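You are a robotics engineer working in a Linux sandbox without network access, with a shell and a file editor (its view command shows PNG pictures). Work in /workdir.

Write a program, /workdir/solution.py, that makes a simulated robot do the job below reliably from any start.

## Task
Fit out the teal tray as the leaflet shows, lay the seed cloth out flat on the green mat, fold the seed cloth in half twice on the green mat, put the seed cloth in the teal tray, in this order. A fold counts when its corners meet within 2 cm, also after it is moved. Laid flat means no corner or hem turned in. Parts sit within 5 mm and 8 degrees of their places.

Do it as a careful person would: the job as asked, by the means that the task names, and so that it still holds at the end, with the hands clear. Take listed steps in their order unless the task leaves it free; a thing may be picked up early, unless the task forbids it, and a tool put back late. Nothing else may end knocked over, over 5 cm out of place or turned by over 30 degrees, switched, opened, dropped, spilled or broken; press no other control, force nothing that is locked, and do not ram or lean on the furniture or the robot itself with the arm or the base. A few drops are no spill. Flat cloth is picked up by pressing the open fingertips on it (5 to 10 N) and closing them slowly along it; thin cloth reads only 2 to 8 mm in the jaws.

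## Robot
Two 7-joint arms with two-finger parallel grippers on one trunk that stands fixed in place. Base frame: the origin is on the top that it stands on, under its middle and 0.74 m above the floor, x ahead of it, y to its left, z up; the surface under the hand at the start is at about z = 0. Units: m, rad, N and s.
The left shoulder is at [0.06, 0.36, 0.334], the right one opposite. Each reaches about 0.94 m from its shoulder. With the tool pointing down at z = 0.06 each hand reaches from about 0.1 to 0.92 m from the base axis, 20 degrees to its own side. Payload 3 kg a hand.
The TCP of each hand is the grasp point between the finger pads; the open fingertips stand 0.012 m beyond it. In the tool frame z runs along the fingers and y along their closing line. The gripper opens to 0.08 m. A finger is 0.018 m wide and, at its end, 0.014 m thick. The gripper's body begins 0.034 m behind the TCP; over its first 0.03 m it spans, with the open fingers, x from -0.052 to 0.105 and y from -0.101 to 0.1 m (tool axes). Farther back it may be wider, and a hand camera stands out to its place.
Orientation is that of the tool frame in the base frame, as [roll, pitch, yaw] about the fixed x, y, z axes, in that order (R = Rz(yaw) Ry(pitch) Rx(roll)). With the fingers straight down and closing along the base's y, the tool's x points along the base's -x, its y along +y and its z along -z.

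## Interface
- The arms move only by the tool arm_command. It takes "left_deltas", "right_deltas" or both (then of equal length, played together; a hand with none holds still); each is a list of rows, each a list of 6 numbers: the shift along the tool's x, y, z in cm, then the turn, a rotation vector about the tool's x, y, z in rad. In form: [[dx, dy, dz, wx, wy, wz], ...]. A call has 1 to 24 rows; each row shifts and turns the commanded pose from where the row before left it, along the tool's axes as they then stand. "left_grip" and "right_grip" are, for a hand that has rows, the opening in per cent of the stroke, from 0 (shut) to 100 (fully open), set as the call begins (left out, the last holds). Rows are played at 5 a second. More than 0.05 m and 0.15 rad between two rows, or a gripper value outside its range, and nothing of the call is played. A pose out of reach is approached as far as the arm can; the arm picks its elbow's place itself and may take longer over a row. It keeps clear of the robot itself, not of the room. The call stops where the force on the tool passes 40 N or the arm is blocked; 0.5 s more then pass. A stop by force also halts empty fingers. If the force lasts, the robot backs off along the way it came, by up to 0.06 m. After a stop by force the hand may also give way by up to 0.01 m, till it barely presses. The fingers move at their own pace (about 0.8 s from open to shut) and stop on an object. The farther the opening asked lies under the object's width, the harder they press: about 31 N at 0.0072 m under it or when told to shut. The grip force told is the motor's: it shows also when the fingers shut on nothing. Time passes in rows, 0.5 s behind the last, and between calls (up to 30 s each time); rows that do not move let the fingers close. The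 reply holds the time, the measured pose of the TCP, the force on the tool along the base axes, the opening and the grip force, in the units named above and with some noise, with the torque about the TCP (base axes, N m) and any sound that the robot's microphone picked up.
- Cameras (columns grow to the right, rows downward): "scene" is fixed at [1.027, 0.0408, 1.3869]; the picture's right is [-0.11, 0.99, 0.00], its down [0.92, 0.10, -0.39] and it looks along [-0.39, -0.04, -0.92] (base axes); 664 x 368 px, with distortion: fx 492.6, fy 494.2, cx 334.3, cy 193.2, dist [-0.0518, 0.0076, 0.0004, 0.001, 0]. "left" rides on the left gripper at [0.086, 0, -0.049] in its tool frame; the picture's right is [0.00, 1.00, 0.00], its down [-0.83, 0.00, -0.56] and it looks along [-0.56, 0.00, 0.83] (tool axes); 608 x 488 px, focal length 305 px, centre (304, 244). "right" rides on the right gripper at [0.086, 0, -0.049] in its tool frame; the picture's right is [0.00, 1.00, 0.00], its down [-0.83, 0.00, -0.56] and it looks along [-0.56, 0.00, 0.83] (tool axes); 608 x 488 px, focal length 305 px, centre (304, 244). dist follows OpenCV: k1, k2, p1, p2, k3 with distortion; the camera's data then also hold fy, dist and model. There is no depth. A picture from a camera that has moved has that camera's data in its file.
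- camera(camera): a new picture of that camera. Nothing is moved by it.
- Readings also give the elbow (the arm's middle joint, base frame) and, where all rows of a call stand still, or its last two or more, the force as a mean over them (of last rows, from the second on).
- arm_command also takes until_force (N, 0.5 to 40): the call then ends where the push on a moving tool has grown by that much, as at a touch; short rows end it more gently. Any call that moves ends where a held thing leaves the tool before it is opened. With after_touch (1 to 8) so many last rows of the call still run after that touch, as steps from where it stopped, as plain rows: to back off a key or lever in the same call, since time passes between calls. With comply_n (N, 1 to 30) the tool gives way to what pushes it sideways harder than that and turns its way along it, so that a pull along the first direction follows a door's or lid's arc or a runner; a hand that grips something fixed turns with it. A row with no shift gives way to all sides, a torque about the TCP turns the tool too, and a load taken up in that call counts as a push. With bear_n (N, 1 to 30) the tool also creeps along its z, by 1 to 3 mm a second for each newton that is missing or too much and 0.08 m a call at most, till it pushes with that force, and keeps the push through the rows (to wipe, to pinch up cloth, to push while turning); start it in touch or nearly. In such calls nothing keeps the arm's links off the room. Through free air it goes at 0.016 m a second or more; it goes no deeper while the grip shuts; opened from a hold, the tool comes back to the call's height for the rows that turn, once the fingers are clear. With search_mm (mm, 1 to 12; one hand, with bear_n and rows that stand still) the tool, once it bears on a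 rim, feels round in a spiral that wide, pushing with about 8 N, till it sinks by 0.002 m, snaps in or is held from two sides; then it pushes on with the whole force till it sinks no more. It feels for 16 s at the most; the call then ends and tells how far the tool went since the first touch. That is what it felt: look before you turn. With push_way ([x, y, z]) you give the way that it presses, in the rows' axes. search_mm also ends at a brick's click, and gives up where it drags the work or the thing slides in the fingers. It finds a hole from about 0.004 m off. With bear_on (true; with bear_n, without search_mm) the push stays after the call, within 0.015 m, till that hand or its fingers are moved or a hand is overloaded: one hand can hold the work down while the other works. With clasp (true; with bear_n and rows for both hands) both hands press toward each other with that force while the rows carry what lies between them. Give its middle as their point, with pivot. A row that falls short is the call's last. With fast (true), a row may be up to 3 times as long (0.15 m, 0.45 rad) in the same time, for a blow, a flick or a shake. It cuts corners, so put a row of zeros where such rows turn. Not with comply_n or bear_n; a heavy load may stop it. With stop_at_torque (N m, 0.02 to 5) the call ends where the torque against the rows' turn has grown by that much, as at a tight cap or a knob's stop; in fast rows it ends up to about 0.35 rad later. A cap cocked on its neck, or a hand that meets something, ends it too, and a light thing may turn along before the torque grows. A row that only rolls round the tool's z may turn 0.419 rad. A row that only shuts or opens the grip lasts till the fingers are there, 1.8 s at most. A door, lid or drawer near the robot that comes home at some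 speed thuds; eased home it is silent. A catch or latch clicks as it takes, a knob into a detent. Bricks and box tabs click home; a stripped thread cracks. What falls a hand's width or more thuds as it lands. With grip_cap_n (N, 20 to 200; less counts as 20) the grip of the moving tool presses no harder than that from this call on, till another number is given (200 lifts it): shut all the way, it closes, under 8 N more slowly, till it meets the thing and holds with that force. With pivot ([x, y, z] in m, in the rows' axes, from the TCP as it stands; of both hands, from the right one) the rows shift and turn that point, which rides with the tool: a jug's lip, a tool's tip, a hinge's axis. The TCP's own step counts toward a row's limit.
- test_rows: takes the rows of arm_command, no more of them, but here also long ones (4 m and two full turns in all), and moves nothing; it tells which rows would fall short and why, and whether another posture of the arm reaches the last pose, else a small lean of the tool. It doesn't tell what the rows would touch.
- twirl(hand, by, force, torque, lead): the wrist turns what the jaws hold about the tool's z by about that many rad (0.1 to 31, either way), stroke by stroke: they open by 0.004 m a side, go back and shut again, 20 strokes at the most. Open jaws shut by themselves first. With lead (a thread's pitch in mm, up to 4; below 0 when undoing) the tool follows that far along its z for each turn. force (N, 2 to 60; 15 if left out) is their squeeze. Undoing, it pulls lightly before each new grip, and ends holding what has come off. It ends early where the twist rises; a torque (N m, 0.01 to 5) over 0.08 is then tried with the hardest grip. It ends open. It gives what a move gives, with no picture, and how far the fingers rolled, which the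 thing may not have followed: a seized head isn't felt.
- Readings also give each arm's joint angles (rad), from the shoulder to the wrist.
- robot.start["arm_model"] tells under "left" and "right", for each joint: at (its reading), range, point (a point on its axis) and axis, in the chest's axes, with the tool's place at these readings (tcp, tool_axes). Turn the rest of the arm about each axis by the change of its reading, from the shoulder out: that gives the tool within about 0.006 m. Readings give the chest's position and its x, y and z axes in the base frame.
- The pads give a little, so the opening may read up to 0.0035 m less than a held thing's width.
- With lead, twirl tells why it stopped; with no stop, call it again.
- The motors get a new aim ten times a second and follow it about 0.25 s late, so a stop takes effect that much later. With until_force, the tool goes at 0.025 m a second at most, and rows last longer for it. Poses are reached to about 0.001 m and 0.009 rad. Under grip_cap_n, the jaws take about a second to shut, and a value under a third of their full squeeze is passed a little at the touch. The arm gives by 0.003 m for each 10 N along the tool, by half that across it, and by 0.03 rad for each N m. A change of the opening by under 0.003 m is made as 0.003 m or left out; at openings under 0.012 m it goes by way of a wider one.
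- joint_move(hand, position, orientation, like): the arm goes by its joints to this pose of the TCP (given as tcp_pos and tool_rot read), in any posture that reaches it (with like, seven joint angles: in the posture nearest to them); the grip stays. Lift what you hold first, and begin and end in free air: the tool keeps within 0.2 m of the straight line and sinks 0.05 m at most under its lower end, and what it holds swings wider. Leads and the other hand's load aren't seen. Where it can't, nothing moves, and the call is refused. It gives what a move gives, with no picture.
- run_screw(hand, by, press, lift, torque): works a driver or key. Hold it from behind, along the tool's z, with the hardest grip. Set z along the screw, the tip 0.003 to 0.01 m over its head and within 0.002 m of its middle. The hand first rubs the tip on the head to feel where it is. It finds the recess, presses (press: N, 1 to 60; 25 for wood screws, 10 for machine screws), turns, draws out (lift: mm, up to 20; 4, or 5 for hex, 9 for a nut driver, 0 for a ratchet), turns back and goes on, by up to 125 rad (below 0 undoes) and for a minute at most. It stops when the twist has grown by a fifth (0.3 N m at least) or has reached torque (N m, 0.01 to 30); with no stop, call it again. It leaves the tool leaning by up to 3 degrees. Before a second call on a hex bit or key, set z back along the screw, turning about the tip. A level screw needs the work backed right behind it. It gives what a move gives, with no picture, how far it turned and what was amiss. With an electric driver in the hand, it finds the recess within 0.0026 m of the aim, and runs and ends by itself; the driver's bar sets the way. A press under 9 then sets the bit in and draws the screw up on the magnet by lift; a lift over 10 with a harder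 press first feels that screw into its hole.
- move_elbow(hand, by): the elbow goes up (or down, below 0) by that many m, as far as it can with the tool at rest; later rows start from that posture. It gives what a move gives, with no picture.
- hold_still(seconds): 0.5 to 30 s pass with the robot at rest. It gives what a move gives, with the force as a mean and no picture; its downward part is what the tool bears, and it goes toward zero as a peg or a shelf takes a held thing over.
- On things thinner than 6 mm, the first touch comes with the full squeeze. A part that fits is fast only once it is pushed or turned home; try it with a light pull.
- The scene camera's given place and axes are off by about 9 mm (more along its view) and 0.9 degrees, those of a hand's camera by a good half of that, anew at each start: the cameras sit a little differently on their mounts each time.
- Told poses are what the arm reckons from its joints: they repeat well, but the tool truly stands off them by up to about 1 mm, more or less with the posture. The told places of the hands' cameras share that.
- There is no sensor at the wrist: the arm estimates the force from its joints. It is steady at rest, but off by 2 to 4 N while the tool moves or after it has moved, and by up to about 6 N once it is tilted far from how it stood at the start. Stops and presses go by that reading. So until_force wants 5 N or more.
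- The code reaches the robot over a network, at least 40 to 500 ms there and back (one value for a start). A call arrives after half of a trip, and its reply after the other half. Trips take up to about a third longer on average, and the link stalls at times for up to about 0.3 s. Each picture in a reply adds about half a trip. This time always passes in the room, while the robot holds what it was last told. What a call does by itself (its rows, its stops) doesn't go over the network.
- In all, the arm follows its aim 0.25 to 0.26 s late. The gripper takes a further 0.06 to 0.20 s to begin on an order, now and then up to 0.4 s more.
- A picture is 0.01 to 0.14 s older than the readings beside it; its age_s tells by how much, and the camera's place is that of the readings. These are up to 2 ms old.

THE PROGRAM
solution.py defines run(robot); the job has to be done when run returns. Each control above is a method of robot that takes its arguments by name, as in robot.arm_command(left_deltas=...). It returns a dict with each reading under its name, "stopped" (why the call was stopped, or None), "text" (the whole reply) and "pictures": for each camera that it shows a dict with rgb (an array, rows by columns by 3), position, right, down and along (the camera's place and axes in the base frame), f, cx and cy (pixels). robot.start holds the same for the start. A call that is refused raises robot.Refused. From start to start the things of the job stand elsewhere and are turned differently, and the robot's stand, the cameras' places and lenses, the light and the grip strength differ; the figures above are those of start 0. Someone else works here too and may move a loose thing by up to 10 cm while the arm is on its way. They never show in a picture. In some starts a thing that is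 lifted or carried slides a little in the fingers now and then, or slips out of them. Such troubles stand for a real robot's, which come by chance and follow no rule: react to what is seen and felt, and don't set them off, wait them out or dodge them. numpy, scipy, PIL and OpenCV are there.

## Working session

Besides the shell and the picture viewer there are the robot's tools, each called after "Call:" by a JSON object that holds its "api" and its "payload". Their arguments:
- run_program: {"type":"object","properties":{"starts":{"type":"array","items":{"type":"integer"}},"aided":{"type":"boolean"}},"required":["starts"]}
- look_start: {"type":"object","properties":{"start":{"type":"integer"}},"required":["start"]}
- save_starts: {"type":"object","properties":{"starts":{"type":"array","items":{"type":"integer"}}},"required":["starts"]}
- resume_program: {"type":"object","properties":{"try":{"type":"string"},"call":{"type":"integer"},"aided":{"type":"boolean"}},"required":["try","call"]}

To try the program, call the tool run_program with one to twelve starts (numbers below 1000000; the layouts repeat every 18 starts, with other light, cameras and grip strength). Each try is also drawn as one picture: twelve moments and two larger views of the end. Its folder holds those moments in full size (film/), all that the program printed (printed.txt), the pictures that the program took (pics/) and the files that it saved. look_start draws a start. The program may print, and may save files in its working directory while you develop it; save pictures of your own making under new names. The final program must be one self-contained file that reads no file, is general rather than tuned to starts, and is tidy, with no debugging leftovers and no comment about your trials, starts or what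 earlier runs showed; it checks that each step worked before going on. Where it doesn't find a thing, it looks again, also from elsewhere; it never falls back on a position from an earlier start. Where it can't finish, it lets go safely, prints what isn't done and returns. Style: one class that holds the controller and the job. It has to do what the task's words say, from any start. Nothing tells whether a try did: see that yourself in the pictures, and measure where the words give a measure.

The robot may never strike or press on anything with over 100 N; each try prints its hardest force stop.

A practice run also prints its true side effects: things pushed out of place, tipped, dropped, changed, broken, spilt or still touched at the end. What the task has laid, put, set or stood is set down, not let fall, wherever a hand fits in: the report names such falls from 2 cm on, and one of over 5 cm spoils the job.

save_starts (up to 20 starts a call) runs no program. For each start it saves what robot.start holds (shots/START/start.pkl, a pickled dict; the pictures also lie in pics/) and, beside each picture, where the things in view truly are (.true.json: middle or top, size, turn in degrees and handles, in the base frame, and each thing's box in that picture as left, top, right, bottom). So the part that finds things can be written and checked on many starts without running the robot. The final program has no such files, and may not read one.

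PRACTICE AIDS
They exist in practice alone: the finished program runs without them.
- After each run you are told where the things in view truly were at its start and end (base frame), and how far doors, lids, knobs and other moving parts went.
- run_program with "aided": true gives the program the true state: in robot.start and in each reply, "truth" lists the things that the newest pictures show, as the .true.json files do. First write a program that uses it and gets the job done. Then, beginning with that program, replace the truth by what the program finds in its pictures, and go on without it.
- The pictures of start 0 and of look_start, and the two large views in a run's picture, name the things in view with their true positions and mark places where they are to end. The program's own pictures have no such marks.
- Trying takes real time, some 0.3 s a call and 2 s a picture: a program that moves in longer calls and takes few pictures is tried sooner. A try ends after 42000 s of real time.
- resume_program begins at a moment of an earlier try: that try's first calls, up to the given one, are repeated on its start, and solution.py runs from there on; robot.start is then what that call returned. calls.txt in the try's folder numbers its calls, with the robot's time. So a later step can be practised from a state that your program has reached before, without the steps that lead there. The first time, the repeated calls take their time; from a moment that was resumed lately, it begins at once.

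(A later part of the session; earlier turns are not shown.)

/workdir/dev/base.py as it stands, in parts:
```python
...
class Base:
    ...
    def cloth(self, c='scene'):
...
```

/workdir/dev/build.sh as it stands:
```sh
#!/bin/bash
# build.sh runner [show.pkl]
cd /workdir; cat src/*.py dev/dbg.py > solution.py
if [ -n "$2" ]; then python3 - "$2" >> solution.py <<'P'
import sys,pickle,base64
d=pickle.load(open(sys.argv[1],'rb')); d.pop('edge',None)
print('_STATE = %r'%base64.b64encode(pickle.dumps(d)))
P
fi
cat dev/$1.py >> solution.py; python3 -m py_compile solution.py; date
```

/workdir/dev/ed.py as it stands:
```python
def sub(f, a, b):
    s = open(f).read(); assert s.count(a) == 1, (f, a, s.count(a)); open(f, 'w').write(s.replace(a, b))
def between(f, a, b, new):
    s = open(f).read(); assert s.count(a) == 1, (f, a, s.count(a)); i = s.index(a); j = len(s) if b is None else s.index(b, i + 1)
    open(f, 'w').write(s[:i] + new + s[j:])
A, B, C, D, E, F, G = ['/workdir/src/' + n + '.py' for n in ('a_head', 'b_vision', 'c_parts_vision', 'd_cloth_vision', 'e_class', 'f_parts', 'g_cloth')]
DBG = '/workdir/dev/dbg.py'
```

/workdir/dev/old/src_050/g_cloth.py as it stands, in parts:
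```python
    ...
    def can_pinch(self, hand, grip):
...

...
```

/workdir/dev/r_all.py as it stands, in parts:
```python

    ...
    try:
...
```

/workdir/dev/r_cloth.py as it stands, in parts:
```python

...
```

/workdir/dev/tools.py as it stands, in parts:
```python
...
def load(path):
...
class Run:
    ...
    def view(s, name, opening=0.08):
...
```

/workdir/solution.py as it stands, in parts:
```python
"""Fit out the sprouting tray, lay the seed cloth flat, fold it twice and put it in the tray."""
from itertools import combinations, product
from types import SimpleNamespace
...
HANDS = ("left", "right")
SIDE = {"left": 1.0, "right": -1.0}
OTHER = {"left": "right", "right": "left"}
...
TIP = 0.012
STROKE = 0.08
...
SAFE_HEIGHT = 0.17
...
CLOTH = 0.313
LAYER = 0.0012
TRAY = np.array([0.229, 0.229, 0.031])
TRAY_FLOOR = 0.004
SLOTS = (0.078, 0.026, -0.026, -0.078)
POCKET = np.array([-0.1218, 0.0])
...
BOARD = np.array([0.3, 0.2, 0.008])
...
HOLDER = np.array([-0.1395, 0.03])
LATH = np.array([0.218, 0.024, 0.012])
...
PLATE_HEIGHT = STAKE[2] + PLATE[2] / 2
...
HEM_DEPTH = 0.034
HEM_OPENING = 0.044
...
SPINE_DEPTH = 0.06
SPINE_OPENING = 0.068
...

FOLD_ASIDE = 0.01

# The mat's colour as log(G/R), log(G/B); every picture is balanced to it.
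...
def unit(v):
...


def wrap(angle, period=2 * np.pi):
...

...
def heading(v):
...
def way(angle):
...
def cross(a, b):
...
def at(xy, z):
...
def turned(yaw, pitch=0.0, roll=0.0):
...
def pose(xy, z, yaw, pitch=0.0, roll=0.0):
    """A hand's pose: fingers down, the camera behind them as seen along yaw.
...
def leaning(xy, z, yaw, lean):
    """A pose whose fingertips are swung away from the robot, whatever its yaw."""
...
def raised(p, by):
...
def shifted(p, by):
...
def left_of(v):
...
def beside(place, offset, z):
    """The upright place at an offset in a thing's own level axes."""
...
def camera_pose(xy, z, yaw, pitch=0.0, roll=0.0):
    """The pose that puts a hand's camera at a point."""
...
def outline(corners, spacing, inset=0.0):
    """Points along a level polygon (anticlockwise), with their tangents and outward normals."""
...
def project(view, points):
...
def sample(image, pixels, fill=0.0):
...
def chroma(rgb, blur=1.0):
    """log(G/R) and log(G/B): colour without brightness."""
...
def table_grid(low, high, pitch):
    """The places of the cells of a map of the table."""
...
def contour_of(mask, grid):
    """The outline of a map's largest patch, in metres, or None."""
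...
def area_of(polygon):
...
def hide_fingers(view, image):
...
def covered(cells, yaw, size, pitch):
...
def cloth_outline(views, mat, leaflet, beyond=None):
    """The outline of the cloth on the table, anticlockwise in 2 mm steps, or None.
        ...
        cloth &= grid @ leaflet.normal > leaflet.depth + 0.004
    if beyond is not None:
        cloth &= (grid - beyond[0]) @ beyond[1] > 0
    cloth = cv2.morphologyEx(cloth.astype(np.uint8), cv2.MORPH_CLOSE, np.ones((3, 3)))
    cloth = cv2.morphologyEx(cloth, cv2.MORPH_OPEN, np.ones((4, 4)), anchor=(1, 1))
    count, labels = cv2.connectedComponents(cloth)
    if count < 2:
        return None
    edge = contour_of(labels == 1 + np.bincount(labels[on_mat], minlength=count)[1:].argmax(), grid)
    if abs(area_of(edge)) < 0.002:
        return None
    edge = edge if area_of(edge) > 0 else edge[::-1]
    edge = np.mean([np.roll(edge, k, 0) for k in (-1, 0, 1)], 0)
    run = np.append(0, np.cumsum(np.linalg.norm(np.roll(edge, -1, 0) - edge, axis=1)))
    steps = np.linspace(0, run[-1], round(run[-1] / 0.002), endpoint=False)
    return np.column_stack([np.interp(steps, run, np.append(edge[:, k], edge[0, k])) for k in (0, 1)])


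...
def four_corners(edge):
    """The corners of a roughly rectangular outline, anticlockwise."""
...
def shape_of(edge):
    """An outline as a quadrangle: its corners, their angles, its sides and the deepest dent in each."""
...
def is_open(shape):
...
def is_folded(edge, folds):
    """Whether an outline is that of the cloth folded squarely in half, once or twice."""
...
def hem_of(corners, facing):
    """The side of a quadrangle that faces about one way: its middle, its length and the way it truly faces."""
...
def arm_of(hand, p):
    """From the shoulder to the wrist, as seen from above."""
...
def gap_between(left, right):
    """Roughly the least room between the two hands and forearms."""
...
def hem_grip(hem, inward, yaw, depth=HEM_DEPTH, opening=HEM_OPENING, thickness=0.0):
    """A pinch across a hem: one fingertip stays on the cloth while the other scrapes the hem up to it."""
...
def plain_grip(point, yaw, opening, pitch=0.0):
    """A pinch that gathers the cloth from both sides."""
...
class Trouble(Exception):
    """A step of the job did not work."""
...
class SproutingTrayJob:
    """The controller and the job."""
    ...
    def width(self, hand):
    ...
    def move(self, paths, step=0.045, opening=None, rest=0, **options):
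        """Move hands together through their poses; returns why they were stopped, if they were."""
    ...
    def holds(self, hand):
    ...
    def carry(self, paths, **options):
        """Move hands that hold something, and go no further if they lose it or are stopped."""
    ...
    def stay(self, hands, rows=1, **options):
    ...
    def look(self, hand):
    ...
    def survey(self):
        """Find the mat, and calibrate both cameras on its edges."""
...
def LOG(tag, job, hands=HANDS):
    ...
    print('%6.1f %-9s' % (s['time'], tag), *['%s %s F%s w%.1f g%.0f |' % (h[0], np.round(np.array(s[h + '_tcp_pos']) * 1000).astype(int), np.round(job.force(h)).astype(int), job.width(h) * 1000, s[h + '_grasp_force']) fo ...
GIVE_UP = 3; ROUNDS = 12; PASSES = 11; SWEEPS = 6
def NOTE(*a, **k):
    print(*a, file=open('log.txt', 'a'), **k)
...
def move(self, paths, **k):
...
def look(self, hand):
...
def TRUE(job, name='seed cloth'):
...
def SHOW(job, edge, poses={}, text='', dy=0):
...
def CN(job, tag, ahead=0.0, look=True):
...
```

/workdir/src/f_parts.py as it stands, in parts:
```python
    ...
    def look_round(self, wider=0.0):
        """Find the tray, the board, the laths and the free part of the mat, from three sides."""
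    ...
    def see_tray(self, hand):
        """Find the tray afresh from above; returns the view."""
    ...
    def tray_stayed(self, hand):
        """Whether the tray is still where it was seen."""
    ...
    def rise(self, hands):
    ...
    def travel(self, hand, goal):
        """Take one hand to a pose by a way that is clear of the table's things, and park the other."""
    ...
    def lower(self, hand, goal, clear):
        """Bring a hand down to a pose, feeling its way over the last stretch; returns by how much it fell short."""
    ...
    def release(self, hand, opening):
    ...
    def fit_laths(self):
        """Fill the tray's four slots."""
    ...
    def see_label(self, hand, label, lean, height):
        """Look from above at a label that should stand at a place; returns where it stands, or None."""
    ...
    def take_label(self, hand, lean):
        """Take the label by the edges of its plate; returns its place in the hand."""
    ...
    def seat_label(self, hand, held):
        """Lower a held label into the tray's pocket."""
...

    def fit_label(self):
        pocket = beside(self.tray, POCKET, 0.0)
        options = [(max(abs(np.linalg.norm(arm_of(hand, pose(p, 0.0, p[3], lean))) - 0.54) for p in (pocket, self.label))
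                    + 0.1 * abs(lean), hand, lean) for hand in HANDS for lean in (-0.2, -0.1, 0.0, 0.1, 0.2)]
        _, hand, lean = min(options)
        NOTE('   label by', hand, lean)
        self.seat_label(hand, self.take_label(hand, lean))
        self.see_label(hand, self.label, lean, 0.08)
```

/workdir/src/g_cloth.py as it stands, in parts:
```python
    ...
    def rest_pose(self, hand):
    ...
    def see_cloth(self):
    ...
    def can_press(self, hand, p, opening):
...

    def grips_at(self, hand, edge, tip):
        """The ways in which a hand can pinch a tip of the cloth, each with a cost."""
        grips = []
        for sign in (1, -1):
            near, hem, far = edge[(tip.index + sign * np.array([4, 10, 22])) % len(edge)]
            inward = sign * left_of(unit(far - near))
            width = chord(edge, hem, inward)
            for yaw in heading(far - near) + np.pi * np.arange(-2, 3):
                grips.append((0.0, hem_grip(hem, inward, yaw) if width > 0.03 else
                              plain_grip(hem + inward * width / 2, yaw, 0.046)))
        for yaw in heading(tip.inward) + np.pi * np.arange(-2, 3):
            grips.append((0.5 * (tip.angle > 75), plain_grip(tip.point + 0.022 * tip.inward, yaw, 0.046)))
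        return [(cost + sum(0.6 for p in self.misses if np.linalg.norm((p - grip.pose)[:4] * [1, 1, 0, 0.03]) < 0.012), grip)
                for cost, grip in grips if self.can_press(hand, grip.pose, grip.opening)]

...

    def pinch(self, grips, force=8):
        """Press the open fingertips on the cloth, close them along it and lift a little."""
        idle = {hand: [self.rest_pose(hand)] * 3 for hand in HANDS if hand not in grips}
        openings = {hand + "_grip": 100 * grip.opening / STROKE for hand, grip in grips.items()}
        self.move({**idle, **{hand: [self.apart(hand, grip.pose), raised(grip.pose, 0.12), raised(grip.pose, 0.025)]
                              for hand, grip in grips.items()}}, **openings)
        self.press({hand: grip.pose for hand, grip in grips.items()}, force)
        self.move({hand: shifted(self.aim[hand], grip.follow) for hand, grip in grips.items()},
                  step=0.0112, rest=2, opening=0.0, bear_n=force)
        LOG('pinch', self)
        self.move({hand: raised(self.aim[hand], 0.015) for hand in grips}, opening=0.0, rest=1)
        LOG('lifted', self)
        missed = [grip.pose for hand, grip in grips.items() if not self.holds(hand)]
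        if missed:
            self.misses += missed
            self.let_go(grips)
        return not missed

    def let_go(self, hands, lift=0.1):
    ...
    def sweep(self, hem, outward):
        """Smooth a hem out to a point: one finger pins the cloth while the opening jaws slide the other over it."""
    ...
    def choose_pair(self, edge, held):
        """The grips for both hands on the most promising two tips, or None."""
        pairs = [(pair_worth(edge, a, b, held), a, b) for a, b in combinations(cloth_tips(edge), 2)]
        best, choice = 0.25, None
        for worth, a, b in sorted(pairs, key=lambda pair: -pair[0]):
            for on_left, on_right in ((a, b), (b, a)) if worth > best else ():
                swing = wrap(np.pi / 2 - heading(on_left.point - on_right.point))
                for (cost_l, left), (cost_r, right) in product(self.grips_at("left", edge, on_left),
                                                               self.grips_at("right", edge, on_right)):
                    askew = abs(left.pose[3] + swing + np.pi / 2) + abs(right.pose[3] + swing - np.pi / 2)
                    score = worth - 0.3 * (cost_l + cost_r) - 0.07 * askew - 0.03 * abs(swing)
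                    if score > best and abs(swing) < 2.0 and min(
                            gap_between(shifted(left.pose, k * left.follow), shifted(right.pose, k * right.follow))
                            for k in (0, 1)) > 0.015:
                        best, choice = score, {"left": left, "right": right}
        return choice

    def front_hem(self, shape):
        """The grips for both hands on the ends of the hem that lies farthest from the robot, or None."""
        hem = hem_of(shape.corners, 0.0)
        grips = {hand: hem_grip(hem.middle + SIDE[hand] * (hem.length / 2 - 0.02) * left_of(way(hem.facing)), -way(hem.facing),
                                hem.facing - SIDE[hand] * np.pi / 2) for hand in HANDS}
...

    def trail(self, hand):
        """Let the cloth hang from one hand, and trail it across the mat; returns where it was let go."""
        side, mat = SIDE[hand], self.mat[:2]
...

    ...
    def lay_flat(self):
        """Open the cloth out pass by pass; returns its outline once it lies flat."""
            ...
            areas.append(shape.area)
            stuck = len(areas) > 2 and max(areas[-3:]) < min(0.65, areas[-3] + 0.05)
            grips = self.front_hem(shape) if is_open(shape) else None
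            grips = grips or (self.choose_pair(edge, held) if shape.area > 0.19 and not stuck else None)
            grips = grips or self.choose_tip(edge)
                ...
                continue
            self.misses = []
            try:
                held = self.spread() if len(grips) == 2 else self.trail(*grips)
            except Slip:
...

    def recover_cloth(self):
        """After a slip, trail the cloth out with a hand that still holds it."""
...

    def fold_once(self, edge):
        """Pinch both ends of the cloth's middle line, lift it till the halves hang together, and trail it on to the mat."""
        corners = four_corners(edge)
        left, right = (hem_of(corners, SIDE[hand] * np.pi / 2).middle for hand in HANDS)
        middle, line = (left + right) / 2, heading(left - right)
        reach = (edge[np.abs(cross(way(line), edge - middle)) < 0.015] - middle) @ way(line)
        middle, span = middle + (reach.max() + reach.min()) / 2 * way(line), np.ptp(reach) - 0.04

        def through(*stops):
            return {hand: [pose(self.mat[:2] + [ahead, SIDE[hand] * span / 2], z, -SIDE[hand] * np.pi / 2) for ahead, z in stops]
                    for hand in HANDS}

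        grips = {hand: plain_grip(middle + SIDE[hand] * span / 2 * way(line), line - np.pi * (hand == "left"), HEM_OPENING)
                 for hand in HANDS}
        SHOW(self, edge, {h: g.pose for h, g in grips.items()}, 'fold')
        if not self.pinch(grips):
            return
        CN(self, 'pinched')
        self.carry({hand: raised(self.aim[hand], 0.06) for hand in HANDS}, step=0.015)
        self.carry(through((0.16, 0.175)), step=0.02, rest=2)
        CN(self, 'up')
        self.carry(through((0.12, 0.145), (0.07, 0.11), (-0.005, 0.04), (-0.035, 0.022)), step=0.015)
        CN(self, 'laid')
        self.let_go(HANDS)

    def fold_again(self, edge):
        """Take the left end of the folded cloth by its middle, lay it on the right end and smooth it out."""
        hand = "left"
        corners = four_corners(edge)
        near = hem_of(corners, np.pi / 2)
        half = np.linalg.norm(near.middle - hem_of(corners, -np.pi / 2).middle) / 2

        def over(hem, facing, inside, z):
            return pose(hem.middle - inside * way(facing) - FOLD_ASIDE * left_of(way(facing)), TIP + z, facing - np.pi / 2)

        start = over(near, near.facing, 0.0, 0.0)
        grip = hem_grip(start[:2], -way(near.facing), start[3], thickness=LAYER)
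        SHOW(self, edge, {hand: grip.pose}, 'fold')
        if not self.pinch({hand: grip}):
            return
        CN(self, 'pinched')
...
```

View /workdir/v/a.png

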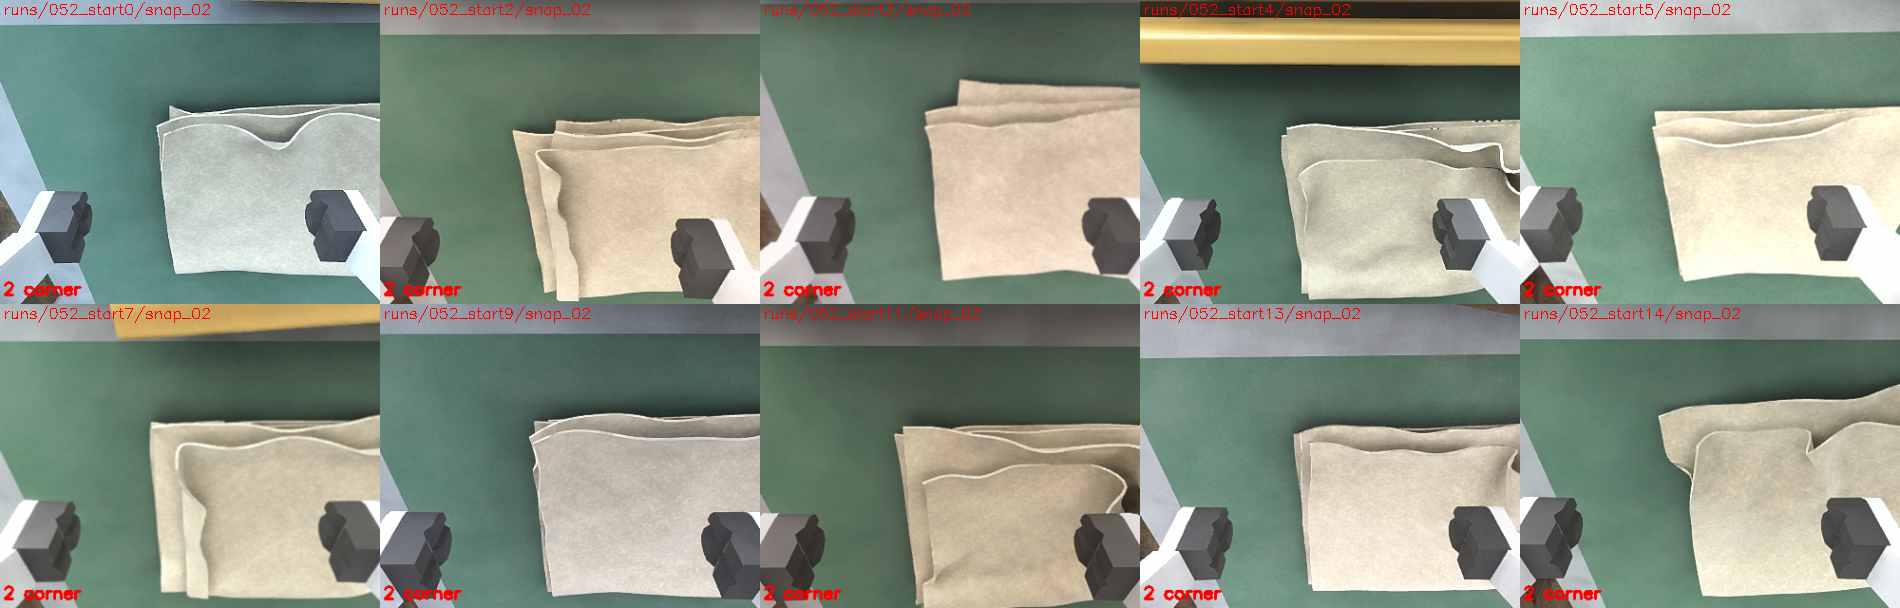

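```bash
cd /workdir; cp -r src dev/old/src_052; grep -B3 -A12 'fold area 1.00' runs/052_start4/log.txt | grep -v corners | cut -c1-170 | head -14; sed -n 90,167p src/b_vision.py; cat src/c_parts_vision.py
```

```text
show 4 FLAT area 1.00 open 1.00
   shape [305. 307. 312. 313.] [100. 105. 113.  99.] [0. 0. 0. 0.]
show 5 fold area 1.00 open 1.00
 140.6 pressed   l [532 203  14] F[-4 -1  5] w43.9 g0 | r [548 -73  15] F[2 0 3] w43.7 g0 |  rt352
 143.3 pinch     l [532 203  14] F[-3 -1  8] w2.4 g37 | r [549 -72  14] F[2 1 8] w0.0 g21 |  rt361
 144.7 lifted    l [532 203  25] F[-1 -1 -1] w2.4 g37 | r [548 -74  26] F[ 2 -1 -2] w0.0 g22 |  rt366
   CN FOLDED [[392,-91,1],[401,218,15],[667,241,1],[705,-73,1]] pairs 267 309 all 431 0.026
   box [314. 320.] 0.919
   ok False
   shape [268. 308. 310. 313.] [102. 100. 109.  98.] [5. 0. 0. 0.]
show 6 fold area 0.94 open 0.94
 159.4 pressed   l [534 205  14] F[-1  0  3] w43.4 g0 | r [548 -71  14] F[2 0 4] w43.9 g0 |  rt384
 165.7 pinch     l [533 205  14] F[-4  0  8] w3.1 g6 | r [548 -70  14] F[2 0 8] w2.9 g6 |  rt407
 167.0 lifted    l [533 206  26] F[-1  2 -2] w3.1 g6 | r [548 -71  27] F[ 1 -2  1] w2.9 g6 |  rt412
    along = unit(project(view, points + 1e-3 * tangents) - pixels)
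    normals = along[:, ::-1] * [1, -1]
    normals *= np.sign(((project(view, points + 1e-3 * outward) - pixels) * normals).sum(1))[:, None]
    steps = np.arange(-reach - 2, reach + 2.01, 0.5)
    line = pixels[:, None] + steps[:, None] * normals[:, None]
    profile = np.mean([sample(image, line + k * along[:, None], np.nan) for k in (-2, -1, 0, 1, 2)], 0)
    seen = np.isfinite(profile).all(1)
    profile = cv2.GaussianBlur(np.nan_to_num(profile), (7, 1), 1.2, borderType=cv2.BORDER_REPLICATE)
    fall = profile[:, :-6] - profile[:, 6:]
    best = fall[:, 1:-1].argmax(1) + 1
    before, peak, after = (fall[np.arange(len(best)), best + k] for k in (-1, 0, 1))
    shift = np.clip(0.5 * (before - after) / np.minimum(before - 2 * peak + after, -1e-9), -1, 1)
    found = seen & (peak > least) & (peak >= np.maximum(before, after))
    return pixels + (steps[best + 3] + 0.5 * shift)[:, None] * normals, normals, found, seen


def fit_edges(model, params, guess, slack, images, reach, least):
    """One round of fitting a model's edges to pictures, looking so many pixels to either side.

    model(params) lists (view, points, tangents, outward) for each image; slack is how far each
    parameter may well be from the guess. Returns the parameters and the share of edge that fits.
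    """
    hits = [find_edges(view, image, *edges, reach, least) for (view, *edges), image in zip(model(params), images)]

    def misses(trial):
        return np.concatenate([((project(view, points) - pixels) * normals).sum(1)[found]
                               for (view, points, *_), (pixels, normals, found, _) in zip(model(trial), hits)])

    params = least_squares(lambda trial: np.append(misses(trial), (trial - guess) / slack), params,
                           x_scale=slack, loss="cauchy", f_scale=max(0.5, reach / 4), max_nfev=25).x
    return params, np.sum(np.abs(misses(params)) < 1.2) / max(20, sum(seen.sum() for *_, seen in hits))


def hide_fingers(view, image):
    return np.where(finger_mask(view), np.nan, image).astype(np.float32)


# ---------------------------------------------------------------- the mat and the cameras' mounts

def locate_mat(views):
    """The mat's middle, turn and size, roughly, or None."""
    grid = table_grid((0.15, -0.6), (0.9, 0.6), 0.003)
    green = np.any([sample(mat_mask(v.rgb).astype(np.float32), project(v, at(grid, 0.0))) > 0.5 for v in views], 0)
    edge = contour_of(cv2.morphologyEx(green.astype(np.uint8), cv2.MORPH_OPEN, np.ones((7, 7))), grid)
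    if edge is None or abs(area_of(edge)) < 0.06:
        return None
    centre, size, degrees = cv2.minAreaRect(edge.astype(np.float32))
    return np.array([*centre, wrap(np.radians(degrees), np.pi / 2), np.mean(size)])


def calibrate(views, mat):
    """Find the mat and how each hand's camera truly sits, from views of the mat's edges."""
    gains = {}
    for hand in HANDS:
        green = np.vstack([v.rgb[mat_mask(v.rgb)] for v in views if v.hand == hand])
        logs = np.log(np.median(green, 0) + 4.0)
        red, blue = logs[1] - logs[[0, 2]] - MAT_CHROMA
        gains[hand] = np.exp([red, 0.0, blue]).astype(np.float32)
    images = []
    for view in views:
        rgb = view.rgb * gains[view.hand]
        red, blue = chroma(rgb)
        greenness = (rgb[..., 1] - 0.5 * (rgb[..., 0] + rgb[..., 2])) / np.median(rgb[mat_mask(rgb)][:, 1])
        other = cv2.dilate(((red > 0.5) | (red < -0.13)).astype(np.uint8), np.ones((3, 3))) > 0
        images.append(hide_fingers(view, np.where(other, np.nan, greenness)))

    def model(params):
        edges = outline(rectangle(params[12:14], params[14], params[15], params[16]), 40, 0.01)
        mounts = dict(zip(HANDS, params[:12].reshape(2, 6)))
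        return [(remounted(view, mounts[view.hand]), *edges) for view in views]

    params = guess = np.array([0.0] * 12 + [*mat, mat[3]])
    for reach in (16, 8, 3, 2):
        params, share = fit_edges(model, params, guess, ([0.006] * 3 + [0.012] * 3) * 2 + [0.05] * 5, images, reach, 0.05)
    mounts = dict(zip(HANDS, params[:12].reshape(2, 6)))
    return gains, mounts, np.append(params[12:15], params[15:].mean()), share


# ---------------------------------------------------------------- the tray and its parts
# A thing's place is [x, y, z, yaw, pitch, roll] of its middle; a label's is that of its plate.

FIXED = 1e-5


def tealness(view):
    red, blue = chroma(view.rgb, 0.8)
    return hide_fingers(view, ramp(red - blue, 0.15, 0.6))


def yellowness(view):
    red, blue = chroma(view.rgb, 0.8)
    return hide_fingers(view, np.clip(blue, 0.15, 0.6) * ramp(red, 0.1, 0.02))


def brownness(view):
    red, blue = chroma(view.rgb, 0.8)
    return hide_fingers(view, ramp(blue - red, 0.2, 0.36))


def whiteness(view):
    logs = np.log(cv2.GaussianBlur(view.rgb, (0, 0), 0.7) + 4)
    return cv2.morphologyEx(2 * logs.min(-1) - logs.max(-1), cv2.MORPH_CLOSE, np.ones((9, 9)))


def mean_map(views, images, grid, z):
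    """What the views show, on average, on a level plane."""
    maps = np.array([sample(image, project(view, at(grid, z)), np.nan) for view, image in zip(views, images)])
    return (np.nansum(maps, 0) / np.maximum(np.isfinite(maps).sum(0), 1)).astype(np.float32)


def covered(cells, yaw, size, pitch):
    return ramp(size[:2] / 2 - np.abs(cells @ turned(yaw)[:2, :2]), -pitch / 2, pitch / 2).prod(-1).astype(np.float32)


def find_box(maps, grid, size, degrees):
    """The rectangle that holds most in one of some level maps ({z: map}): its mean there, and its place."""
    pitch = grid[1, 0, 0] - grid[0, 0, 0]
    reach = np.ceil(np.hypot(*size[:2]) / 2 / pitch) * pitch
    cells = table_grid((-reach, -reach), (reach + pitch / 2,) * 2, pitch)
    found = []
    for yaw in np.radians(np.arange(-degrees, degrees, 3)):
        kernel = covered(cells, yaw, size, pitch)
        for z, level in maps.items():
            scores = cv2.filter2D(level, -1, kernel / kernel.sum(), borderType=cv2.BORDER_CONSTANT)
            found.append((scores.max(), pose(grid.reshape(-1, 2)[scores.argmax()], z, yaw)))
    return max(found, key=lambda option: option[0])


def box_edges(eye, size, inset=0.003, middle=(0.0, 0.0, 0.0), tops_only=False):
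    """Points, tangents and outward ways along the edges that make a box's outline, in its thing's axes."""
    parts = [np.zeros((3, 0, 3))]
    for i, a, b in product(range(3), (-1, 1), (-1, 1)):
        along, first, second = np.roll(np.eye(3), -i, 0) * [[1], [a], [b]]
        shows = [(eye - middle) @ normal > size @ np.abs(normal) / 2 for normal in (first, second)]
        if shows[0] != shows[1] and size[i] > 2 * inset and (not tops_only or (first + second)[2] > 0):
            steps = np.linspace(-1, 1, int(np.clip(size[i] / 0.004, 6, 30)))[:, None] * (size[i] / 2 - inset)
            parts.append(np.broadcast_arrays(middle + steps * along + (first + second) * size / 2, along, first + second))
    return np.concatenate(parts, 1)


def fit_thing(edges_from, views, images, guess, slack, reaches, least):
    """The place at which a thing's outline fits the pictures, and the share of it that fits."""
    place = guess = np.array(guess, float)
    for reach in reaches:
        edges = [edges_from((view.place - place[:3]) @ turned(*place[3:])) for view in views]

        def model(trial):
            axes = turned(*trial[3:]).T
            return [(view, points @ axes + trial[:3], *(ways @ axes)) for view, (points, *ways) in zip(views, edges)]

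        place, share = fit_edges(model, place, guess, slack, images, reach, least)
    return place, share


def fit_tray(views, guess):
    return fit_thing(lambda eye: box_edges(eye, TRAY, 0.02, tops_only=True), views, [tealness(view) for view in views],
                     guess, [0.01, 0.01, FIXED, 0.05, FIXED, FIXED], (14, 6, 3, 2), 0.15)


def fit_lath(views, images, guess, slack, reaches=(10, 5, 3, 2), size=LATH):
    return fit_thing(lambda eye: box_edges(eye, size), views, images, guess, slack, reaches, 0.05)


def fit_label(view, guess, slack, sunk):
    """Fit the label, of whose pointed stake so much is out of sight."""
    def edges_from(eye):
        edges = np.concatenate([box_edges(eye, PLATE), box_edges(eye, STAKE, 0.002, (0.0, 0.0, STAKE[2] / 2 - PLATE_HEIGHT))], 1)
        aside, up = np.abs(edges[0, :, 1]), edges[0, :, 2] + PLATE_HEIGHT
        joint = (np.abs(up - STAKE[2]) < 0.001) & (aside < STAKE[1] / 2 + 0.001)
        edges[0, up < 0.001, 1] *= 0.3
        return edges[:, ~joint & (np.abs(up - 0.004) > 0.003) & (up > sunk - 0.001)]

    return fit_thing(edges_from, [view], [whiteness(view)], guess, slack, (14, 7, 4, 2), 0.15)


def locate_tray(views, grid):
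    """The tray's place, or None."""
    votes = [np.where(yellowness(view) > 0.3, np.nan, 2 * ramp(tealness(view), 0.2, 0.5) - 1) for view in views]
    score, guess = find_box({TRAY[2] / 2: mean_map(views, votes, grid, 0.025)}, grid, TRAY, 45)
    place, share = fit_tray(views, guess)
    return place if score > 0.15 and share > 0.4 else None


def locate_pocket(view, tray):
    """The middle of the pocket's dark slot, or None if it is not about where the tray has it."""
    cells = table_grid((-0.0065, -0.0125), (0.0065, 0.0125), 0.00025)
    spots = tray[:2] + (POCKET + cells) @ turned(tray[3])[:2, :2].T
    green = sample(np.ascontiguousarray(view.rgb[..., 1]), project(view, at(spots, POCKET_THROAT)))
    light = cv2.blur(green, (57, 11))[5:-5, 28:-28]
    if light.min() > 0.6 * np.median(green):
        return None
    return spots[5:-5, 28:-28].reshape(-1, 2)[light.argmin()]


def locate_board(views, grid):
    """The place of the board that the parts come on, or None."""
    images = [brownness(view) for view in views]
    score, guess = find_box({BOARD[2] / 2: mean_map(views, images, grid, BOARD[2])}, grid, BOARD, 90)
    place, _ = fit_thing(lambda eye: box_edges(eye, BOARD, 0.01), views, images, guess,
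                         [0.005, 0.005, FIXED, 0.03, FIXED, FIXED], (8, 3), 0.2)
    return place if score > 0.5 else None


def locate_laths(views, grid, allowed, seats):
    """The places of up to four laths, the clearest first; seats are places where they may well be."""
    images = [yellowness(view) for view in views]
    maps = {z: allowed * mean_map(views, [ramp(image, 0.3, 0.45) for image in images], grid, z) for z in (0.008, 0.022, 0.036)}
    laths = []
    for _ in range(4):
        score, guess = find_box(maps, grid, LATH, 90)
        if score < 0.22:
            break
        fits = [fit_lath(views, images, seat, [0.003, 0.003, 0.002, 0.02, 0.02, 0.1], (5, 3, 2))
                for seat in seats if np.linalg.norm((seat - guess)[:2]) < 0.02]
        if not fits or fits[0][1] < 0.5:
            fits += [fit_lath(views, images, [*guess[:5], roll], [0.01, 0.01, 0.008, 0.05, 0.06, 0.3])
                     for roll in (0.0, -0.7, 0.7, np.pi / 2)]
        place, share = max(fits, key=lambda fit: fit[1] - 0.06 * abs(np.sin(fit[0][5])))
        if share > 0.3:
            place[2] = max(place[2] + 0.001, np.abs(turned(*place[3:])[2, 1:]) @ LATH[1:] / 2)
            laths.append(np.append(place[:5], wrap(place[5], np.pi)))
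        left = 1 - covered(grid - guess[:2], guess[3], LATH + 0.022, 0.004)
        maps = {z: level * left for z, level in maps.items()}
    return laths


def lath_ends(lath):
    return lath[:3] + np.outer([-1, 1], turned(*lath[3:])[:, 0]) * LATH[0] / 2


def slot_of(lath, tray):
    """The slot that a lath sits in, or None."""
    ends = (lath_ends(lath) - at(tray, TRAY_FLOOR + LATH[2] / 2)) @ turned(tray[3])
    slot = min(SLOTS, key=lambda across: abs(across - ends[:, 1].mean()))
    seated = np.abs(ends[:, 1] - slot).max() < 0.004 and abs(ends[:, 0].mean()) < 0.008 and ends[:, 2].max() < 0.009
    return slot if seated and abs(lath[5]) < 0.5 else None
```

```bash
cd /workdir; cat > /tmp/e.py <<'E'
import sys; sys.path.insert(0,'/workdir/dev')
from ed import *
between(G, '    def front_hem(self', '    def trail(self', '''    def whole_hem(self, shape):
        """The grips for both hands on the ends of a straight hem of full length, or None."""
        options = []
        for k, order in product(range(4), (1, -1)):
            along, length = unit(shape.sides[k]), shape.lengths[k]
            swing = wrap(np.pi / 2 - heading(order * along))
            grips = {hand: hem_grip(shape.corners[k] + (length / 2 + order * SIDE[hand] * (length / 2 - 0.02)) * along,
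                                    left_of(along), -swing - SIDE[hand] * np.pi / 2) for hand in HANDS}
            askew = np.abs(unit(shape.sides[[k - 1, (k + 1) % 4]]) @ along).sum()
            if abs(length - CLOTH) < 0.018 and shape.dents[k][0] < 0.02 and askew < 0.45 and abs(swing) < 2.0 and self.can_pinch(grips):
                options.append((askew + 0.2 * abs(swing), grips))
        return min(options, key=lambda option: option[0])[1] if options else None

''')
sub(G, '''    def grips_at(self''', '''    def can_pinch(self, grips):
        """Whether both hands can make their pinches at once."""
        gap = min(gap_between(*(shifted(grips[hand].pose, k * grips[hand].follow) for hand in HANDS)) for k in (0, 1))
        return gap > 0.015 and all(self.can_press(hand, grip.pose, grip.opening) for hand, grip in grips.items())

    def grips_at(self''')
sub(G, '''                    if score > best and abs(swing) < 2.0 and min(
                            gap_between(shifted(left.pose, k * left.follow), shifted(right.pose, k * right.follow))
                            for k in (0, 1)) > 0.015:
''', '''                    if score > best and abs(swing) < 2.0 and self.can_pinch({"left": left, "right": right}):
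''')
sub(G, '''            stuck = len(areas) > 2 and max(areas[-3:]) < min(0.65, areas[-3] + 0.05)
            grips = self.front_hem(shape) if is_open(shape) else None
''', '''            stuck = len(areas) > 7 or (len(areas) > 3 and max(areas[-4:]) < min(0.65, areas[-4] + 0.05))
            grips = self.whole_hem(shape) if shape.area > 0.7 and not stuck and not self.misses else None
''')
between(G, '    def fold_once(self', None, '''    def fold_once(self, edge):
        """Lift the cloth by both ends of its middle line till the halves hang together, and draw it on to the mat.

        Returns whether the hands got hold of it.
        """
        corners = four_corners(edge)
        left, right = (hem_of(corners, SIDE[hand] * np.pi / 2).middle for hand in HANDS)
        middle, line = (left + right) / 2, heading(left - right)
        reach = (edge[np.abs(cross(way(line), edge - middle)) < 0.015] - middle) @ way(line)
        middle, span = middle + (reach.max() + reach.min()) / 2 * way(line), np.ptp(reach) - 0.04

        def through(*stops):
            return {hand: [leaning(self.mat[:2] + [ahead, SIDE[hand] * span / 2], z, -SIDE[hand] * np.pi / 2, lean)
                           for ahead, z, lean in stops] for hand in HANDS}

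        grips = {hand: plain_grip(middle + SIDE[hand] * span / 2 * way(line), line - np.pi * (hand == "left"), HEM_OPENING)
                 for hand in HANDS}
        SHOW(self, edge, {h: g.pose for h, g in grips.items()}, 'fold')
        if not self.can_pinch(grips):
            raise Trouble("the cloth lies out of reach for the first fold")
        if not self.pinch(grips):
            return False
        CN(self, 'pinched')
        self.carry({hand: raised(self.aim[hand], 0.06) for hand in HANDS}, step=0.015)
        self.carry(through((0.12, 0.2, 0.0), (0.25, 0.19, 0.3), (0.25, 0.11, 0.3)), step=0.02, rest=2)
        CN(self, 'up')
        self.carry(through((0.2, 0.075, 0.3), (0.02, 0.035, 0.0), (-0.035, 0.022, 0.0)), step=0.015)
        CN(self, 'laid')
        self.let_go(HANDS)
        return True

    def fold_again(self, edge):
        """Take the left end of the folded cloth by its middle, lay it on the right end and smooth it out.

        Returns whether the hand got hold of both layers.
        """
        hand = "left"
        corners = four_corners(edge)
        near = hem_of(corners, np.pi / 2)
        half = np.linalg.norm(near.middle - hem_of(corners, -np.pi / 2).middle) / 2

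        def over(hem, facing, inside, z):
            return pose(hem.middle - inside * way(facing) - FOLD_ASIDE * left_of(way(facing)), TIP + z, facing - np.pi / 2)

        start = over(near, near.facing, 0.0, 0.0)
        grip = hem_grip(start[:2], -way(near.facing), start[3], thickness=LAYER)
        SHOW(self, edge, {hand: grip.pose}, 'fold')
        if not self.can_press(hand, grip.pose, grip.opening):
            raise Trouble("the cloth lies out of reach for the second fold")
        if not self.pinch({hand: grip}, least=TWO_LAYERS):
            self.sweep(start[:2], way(near.facing))
            return False
        CN(self, 'pinched')
        flap = half - HEM_DEPTH
        self.carry({hand: [over(near, near.facing, half - (flap - 0.004) * np.cos(a), 0.85 * flap * np.sin(a) + 0.005)
                           for a in np.radians((30, 60, 90, 112, 135))]}, step=0.02, rest=1)
        outward = -way(near.facing)
        rest = cloth_outline([self.look(hand)], self.mat, self.leaflet, (self.aim[hand][:2] + 0.035 * outward, outward))
        if rest is None:
            raise Trouble("the cloth's other end was not seen")
        far = hem_of(four_corners(rest), near.facing - np.pi)
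        NOTE('   far', np.round(far.middle * 1000), round(far.facing, 3), round(far.length, 3), 'near', np.round(near.middle * 1000), round(near.facing, 3))
        CN(self, 'over', 0, False)
        self.carry({hand: [over(far, far.facing + np.pi, -HEM_DEPTH - short, z) for short, z in ((0.017, 0.04), (0.002, 0.008))]},
                   step=0.012, rest=1)
        LOG('laid', self); CN(self, 'laid')
        self.let_go([hand], 0.04)
        CN(self, 'open')
        for aside in (FOLD_ASIDE, 0.025 - far.length / 2, far.length / 2 - 0.022):
            self.sweep(far.middle + aside * left_of(way(far.facing)), way(far.facing))
            CN(self, 'swept')
        return True

    def fold(self, edge):
        """Fold the flat cloth twice; returns its outline."""
        for folds, make in ((1, self.fold_once), (2, self.fold_again)):
            for _ in range(GIVE_UP):
                made = make(edge)
                edge = self.see_cloth()
                CN(self, 'FOLDED' if made else 'MISSED', 0, False)
                if made:
                    break
            if not is_folded(edge, folds):
                SHOW(self, edge, {}, 'BAD')
                raise Trouble("a fold did not come out square")
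        SHOW(self, edge, {}, 'stack')
        CORNERVIEW(self, 'right', edge, 0.0)
        return edge

    # ------------------------------------------------------------ putting the cloth in the tray

    def stow(self):
        """Take the folded cloth by its spine, which faces the tray, and draw it in over the rim."""
        hand = "left"
        for _ in range(GIVE_UP):
            self.see_tray(hand)
            edge = self.see_cloth()
            spine = hem_of(four_corners(edge), np.pi / 2)
            outward = way(spine.facing)
            near = edge[np.abs(cross(outward, edge - spine.middle)) < 0.015] - spine.middle
            grip = hem_grip(spine.middle + (near @ outward).max() * outward, -outward, spine.facing - np.pi / 2,
                            SPINE_DEPTH, SPINE_OPENING, 0.0045)
            if self.can_press(hand, grip.pose, grip.opening) and self.pinch({hand: grip}, 10):
                break
        else:
            raise Trouble("the folded cloth could not be picked up")
        CN(self, 'spine')

        def in_tray(across, z):
            return beside(self.tray, (0.008, across), TIP + z)

        start = shifted(raised(self.aim[hand], 0.03), 0.03 * outward)
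        self.carry({hand: [start, in_tray(-0.16, 0.055)]}, step=0.015)
        CN(self, 'turned')
        self.carry({hand: [in_tray(-0.08, 0.055)]}, step=0.015, rest=1)
        self.tray_stayed(hand)
        self.carry({hand: [in_tray(-0.02, 0.048), in_tray(0.027, 0.027)]}, step=0.015)
        LOG('stowed', self); CN(self, 'stowed')
        self.move({hand: in_tray(0.057, 0.027)}, step=0.008, opening=SPINE_OPENING, rest=1)
        self.move({hand: raised(self.aim[hand], 0.14)})
        edge = self.see_cloth_in_tray()
        CN(self, 'END', 0, False); self._views = self._views[-1:] * 2; SHOW(self, edge, {}, 'end', 0.25)
        if edge is None or np.abs((edge - self.tray[:2]) @ turned(self.tray[3])[:2, :2]).max() > TRAY[0] / 2 - 0.008:
            raise Trouble("the cloth does not lie within the tray")
        NOTE('   in tray', is_folded(edge, 2))
        CORNERVIEW(self, 'left', edge, 0.016)

    def see_cloth_in_tray(self):
        """The outline of what lies of the cloth over the tray, or None."""
        self.move({"left": self.aim["left"]}, opening=STROKE)
        self.see_tray("left")
        self.travel("left", camera_pose(beside(self.tray, (0.0, 0.02), 0.0), 0.3, self.tray[3] - np.pi / 2, -0.3))
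        return outline_in_tray(self.look("left"), self.tray)

    def unfold(self):
        """Take the cloth by its top layer, wherever it lies, and trail it out on the mat."""
        if any(0.0008 < self.width(hand) < 0.02 for hand in HANDS) and self.recover_cloth():
            return
        for attempt in range(GIVE_UP):
            edge = self.see_cloth_in_tray()
            if edge is not None and area_of(edge) > 0.012:
                seat = min(SLOTS[1:3], key=lambda slot: abs(slot + 0.026 - cross(way(self.tray[3]), edge.mean(0) - self.tray[:2])))
                hand, place = "left", beside(self.tray, (0.04 - 0.02 * attempt, seat), 0.0)
                grip = plain_grip(place, self.tray[3] - np.pi / 2, HEM_OPENING)
                grip.pose[2] += TRAY_FLOOR + LATH[2] + 0.006
            else:
                edge = self.see_cloth()
                corner = edge[np.argmax(edge @ way(-np.pi / 4))]
                hand, place = "right", corner + (0.04 + 0.015 * attempt) * unit(edge.mean(0) - corner)
                grip = plain_grip(place, np.pi / 2, HEM_OPENING)
                if not self.can_press(hand, grip.pose, grip.opening):
                    return
            if self.pinch({hand: grip}):
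                self.move({hand: raised(self.aim[hand], 0.2)}, step=0.025)
                self.recover_cloth()
                return
''')
sub(G, 'def pinch(self, grips, force=8):\n        """Press the open fingertips on the cloth, close them along it and lift a little."""',
 'def pinch(self, grips, force=8, least=0.0008):\n        """Press the open fingertips on the cloth, close them along it and lift a little; returns whether they hold enough."""')
sub(G, 'if not self.holds(hand)]\n        if missed:', 'if self.width(hand) < least]\n        if missed:')
sub(D, '''    edge = contour_of(labels == 1 + np.bincount(labels[on_mat], minlength=count)[1:].argmax(), grid)
    if abs(area_of(edge)) < 0.002:
        return None
''', '''    return evened(contour_of(labels == 1 + np.bincount(labels[on_mat], minlength=count)[1:].argmax(), grid))


def outline_in_tray(view, tray):
    """The outline of the cloth as far as it lies over the tray, or None."""
    grid = table_grid(tray[:2] - 0.16, tray[:2] + 0.16, 0.001)
    red, blue = chroma(view.rgb, 0.8)
    pale = sample(hide_fingers(view, (blue - red > -0.2) & (blue - red < 0.45)), project(view, at(grid, 0.022))) > 0.5
    pale &= covered(grid - tray[:2], tray[3], TRAY - 0.004, 0.001) > 0.5
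    return evened(contour_of(cv2.morphologyEx(pale.astype(np.uint8), cv2.MORPH_OPEN, np.ones((9, 9))), grid))


def evened(edge):
    """A contour made smooth and anticlockwise, in 2 mm steps, or None if it is too small for the cloth."""
    if edge is None or abs(area_of(edge)) < 0.002:
        return None
''')
sub(A, 'FOLD_ASIDE = 0.01\n', '''# The second fold is gripped so far ahead of its hem's middle, and two layers read at least so thick (m).
FOLD_ASIDE = 0.01
TWO_LAYERS = 0.003

STEPS = ("fit out the tray", "lay the cloth flat", "fold the cloth twice", "put the cloth in the tray")
# How often a thing is tried: failures in a row, rounds of looking for laths, passes and
# sweeps in laying the cloth flat, and fresh starts with the cloth.
GIVE_UP = 4
ROUNDS = 16
PASSES = 24
SWEEPS = 6
FRESH_STARTS = 5
''')
sub(DBG, 'GIVE_UP = 3; ROUNDS = 12; PASSES = 11; SWEEPS = 6\n', 'PASSES = 14; FRESH_STARTS = 1\n')
sub(E, '        self.misses = []\n', '        self.misses = []\n        self.done = 0\n')
between(F, '    def fit_label(self', None, '''    def fit_label(self):
        """Move the label from its holder on the board to the tray's pocket."""
        for attempt in range(GIVE_UP):
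            if attempt:
                self.look_round(0.07 * (attempt % 3))
            if self.tray is None or self.board is None:
                continue
            self.label = beside(self.board, HOLDER, BOARD[2] + PLATE_HEIGHT)
            pocket = beside(self.tray, POCKET, 0.0)
            _, hand, lean = min((max(abs(np.linalg.norm(arm_of(hand, pose(p, 0.0, p[3], lean))) - 0.54) for p in (pocket, self.label))
                                 + 0.1 * abs(lean), hand, lean) for hand in HANDS for lean in (-0.2, -0.1, 0.0, 0.1, 0.2))
            NOTE('   label by', hand, lean)
            try:
                held = self.take_label(hand, lean)
            except Trouble as trouble:
                NOTE('TROUBLE', trouble)
                continue
            self.seat_label(hand, held)
            if any(self.see_label(hand, self.label, lean, height) is not None for height in (0.08, 0.05)):
                return
        raise Trouble("the label is not in the tray's pocket")
''')
open('/workdir/src/h_job.py', 'w').write('''
    # ------------------------------------------------------------ the job

    def handle_cloth(self):
        """Lay the cloth flat, fold it and put it in the tray; what comes out badly is begun afresh."""
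        for remaining in reversed(range(FRESH_STARTS)):
            self.done, self.misses = 1, []
            edge = self.lay_flat()
            try:
                self.done = 2
                self.fold(edge)
                self.done = 3
                self.stow()
                self.done = 4
                return
            except Trouble as trouble:
                NOTE('TROUBLE', trouble)
                if not remaining:
                    raise
                self.unfold()

    def withdraw(self):
        """Set down on the mat whatever a hand still holds, and take both hands clear."""
        for hand in HANDS:
            if self.holds(hand) and self.state[hand + "_grasp_force"] > 5 and self.mat is not None:
                place = pose(self.mat[:2] + [0.02, 0.08 * SIDE[hand]], 0.016, self.aim[hand][3])
                if all(self.aim[hand][2] > 0.04 for hand in HANDS):
                    with suppress(Trouble):
                        self.travel(hand, raised(place, SAFE_HEIGHT))
                self.lower(hand, pose(self.aim[hand], place[2], *self.aim[hand][3:]), 0.1)
                self.release(hand, min(self.width(hand) + 0.03, STROKE))
        self.rise(HANDS)
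        self.stay(HANDS, 2, opening=STROKE)

    def work(self):
        try:
            self.survey()
            self.fit_laths()
            self.fit_label()
            self.rise(HANDS)
            NOTE('PARTS DONE')
            self.handle_cloth()
        except (Trouble, self.robot.Refused) as trouble:
            print(f"Stopped, because {trouble}. Not done: {'; '.join(STEPS[self.done:])}.")
        self.withdraw()


def run(robot):
    SproutingTrayJob(robot).work()
''')
sub(A, 'from itertools', 'from contextlib import suppress\nfrom itertools')
open(DBG, 'a').write('''_C = [0]
def CORNERVIEW(job, hand, edge, z):
    _C[0] += 1
    c = four_corners(edge); corner = c[np.argmax(c @ way(-np.pi / 4))]
    t = hem_of(c, 0.0).facing; P = corner + 0.028 * way(t + 0.75 * np.pi)
    job.move({OTHER[hand]: job.rest_pose(OTHER[hand])})
    views = []
    for p in (pose(P, z + 0.07, t + (np.pi if hand == 'right' else -np.pi)), camera_pose(P, z + 0.14, t + (np.pi if hand == 'right' else -np.pi), -0.59), pose(P, z + 0.07, min(t, 0.1 if hand == 'left' else 1) + np.pi / 2)):
        job.move({hand: [pose(job.aim[hand], 0.2, *job.aim[hand][3:]), pose(p, 0.2, *p[3:]), p]}, rest=1)
        views.append(job.look(hand))
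    job.move({hand: pose(job.aim[hand], 0.2, 0.0)})
    for v in views: v.rgb = v.rgb.astype(np.float16)
    pickle.dump(dict(views=[vars(v) for v in views], edge=edge, z=z, truth=TRUE(job), corner=corner, t=t), open('corner_%02d.pkl' % _C[0], 'wb'))
    cv2.imwrite('corner_%02d.png' % _C[0], np.clip(np.hstack([v.rgb[100:420, 124:484] for v in views]), 0, 255).astype(np.uint8)[..., ::-1])
''')
open('/workdir/dev/r_all.py', 'w').write('\n')
open('/workdir/dev/r_cloth.py', 'w').write('''
def _parts(self):
    self.look_round()
    self.label = None if self.board is None else beside(self.board, HOLDER, BOARD[2] + PLATE_HEIGHT)
SproutingTrayJob.fit_laths = _parts
SproutingTrayJob.fit_label = lambda self: None
''')
E
python3 /tmp/e.py; tail -3 src/f_parts.py; head -3 src/g_cloth.py; dev/build.sh r_all; python3 -m pyflakes solution.py 2>&1 | head; python3 - <<'E'
import sys; sys.path.insert(0,'/workdir')
import pickle, numpy as np, glob, os
os.chdir('/tmp')
import solution as S
from types import SimpleNamespace
for f in ['052_start1/show_05','052_start1/show_06','052_start1/show_09','052_start1/show_14','052_start1/show_20','052_start14/show_10','052_start14/show_15','052_start12/show_09','052_start9/show_03','052_start13/show_03','052_start13/show_05','052_start7/show_04','052_start0/show_09']:
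    d=pickle.load(open('/workdir/runs/'+f+'.pkl','rb'))
    j=S.SproutingTrayJob.__new__(S.SproutingTrayJob); j.__dict__.update(d); j.misses=[]
    sh=S.shape_of(d['edge']); g=j.whole_hem(sh)
    print(f, round(sh.area,2), np.round(sh.lengths*1000), None if g is None else {h:np.round(x.pose[[0,1,3]],2).tolist() for h,x in g.items()})
E
```

```text
            if any(self.see_label(hand, self.label, lean, height) is not None for height in (0.08, 0.05)):
                return
        raise Trouble("the label is not in the tray's pocket")

    # ------------------------------------------------------------ handling the cloth

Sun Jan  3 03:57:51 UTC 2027
python3.13: No module named pyflakes
052_start1/show_05 0.81 [306. 274. 311. 219.] None
052_start1/show_06 0.79 [304. 220. 309. 263.] {'left': [0.68, -0.08, -3.04], 'right': [0.41, -0.1, 0.11]}
052_start1/show_09 0.84 [272. 317. 238. 310.] None
052_start1/show_14 0.83 [247. 317. 258. 313.] None
052_start1/show_20 0.87 [313. 280. 312. 246.] None
052_start14/show_10 0.9 [273. 311. 274. 308.] None
052_start14/show_15 0.88 [271. 315. 267. 309.] None
052_start12/show_09 0.73 [241. 297. 271. 227.] None
052_start9/show_03 0.79 [184. 296. 308. 280.] None
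052_start13/show_03 0.84 [318. 217. 312. 302.] None
052_start13/show_05 0.78 [298. 223. 301. 260.] {'left': [0.66, -0.08, -3.06], 'right': [0.4, -0.1, 0.08]}
052_start7/show_04 0.7 [125. 278. 308. 305.] None
052_start0/show_09 0.95 [284. 308. 309. 304.] {'left': [0.67, 0.15, -1.64], 'right': [0.65, -0.12, 1.51]}
```

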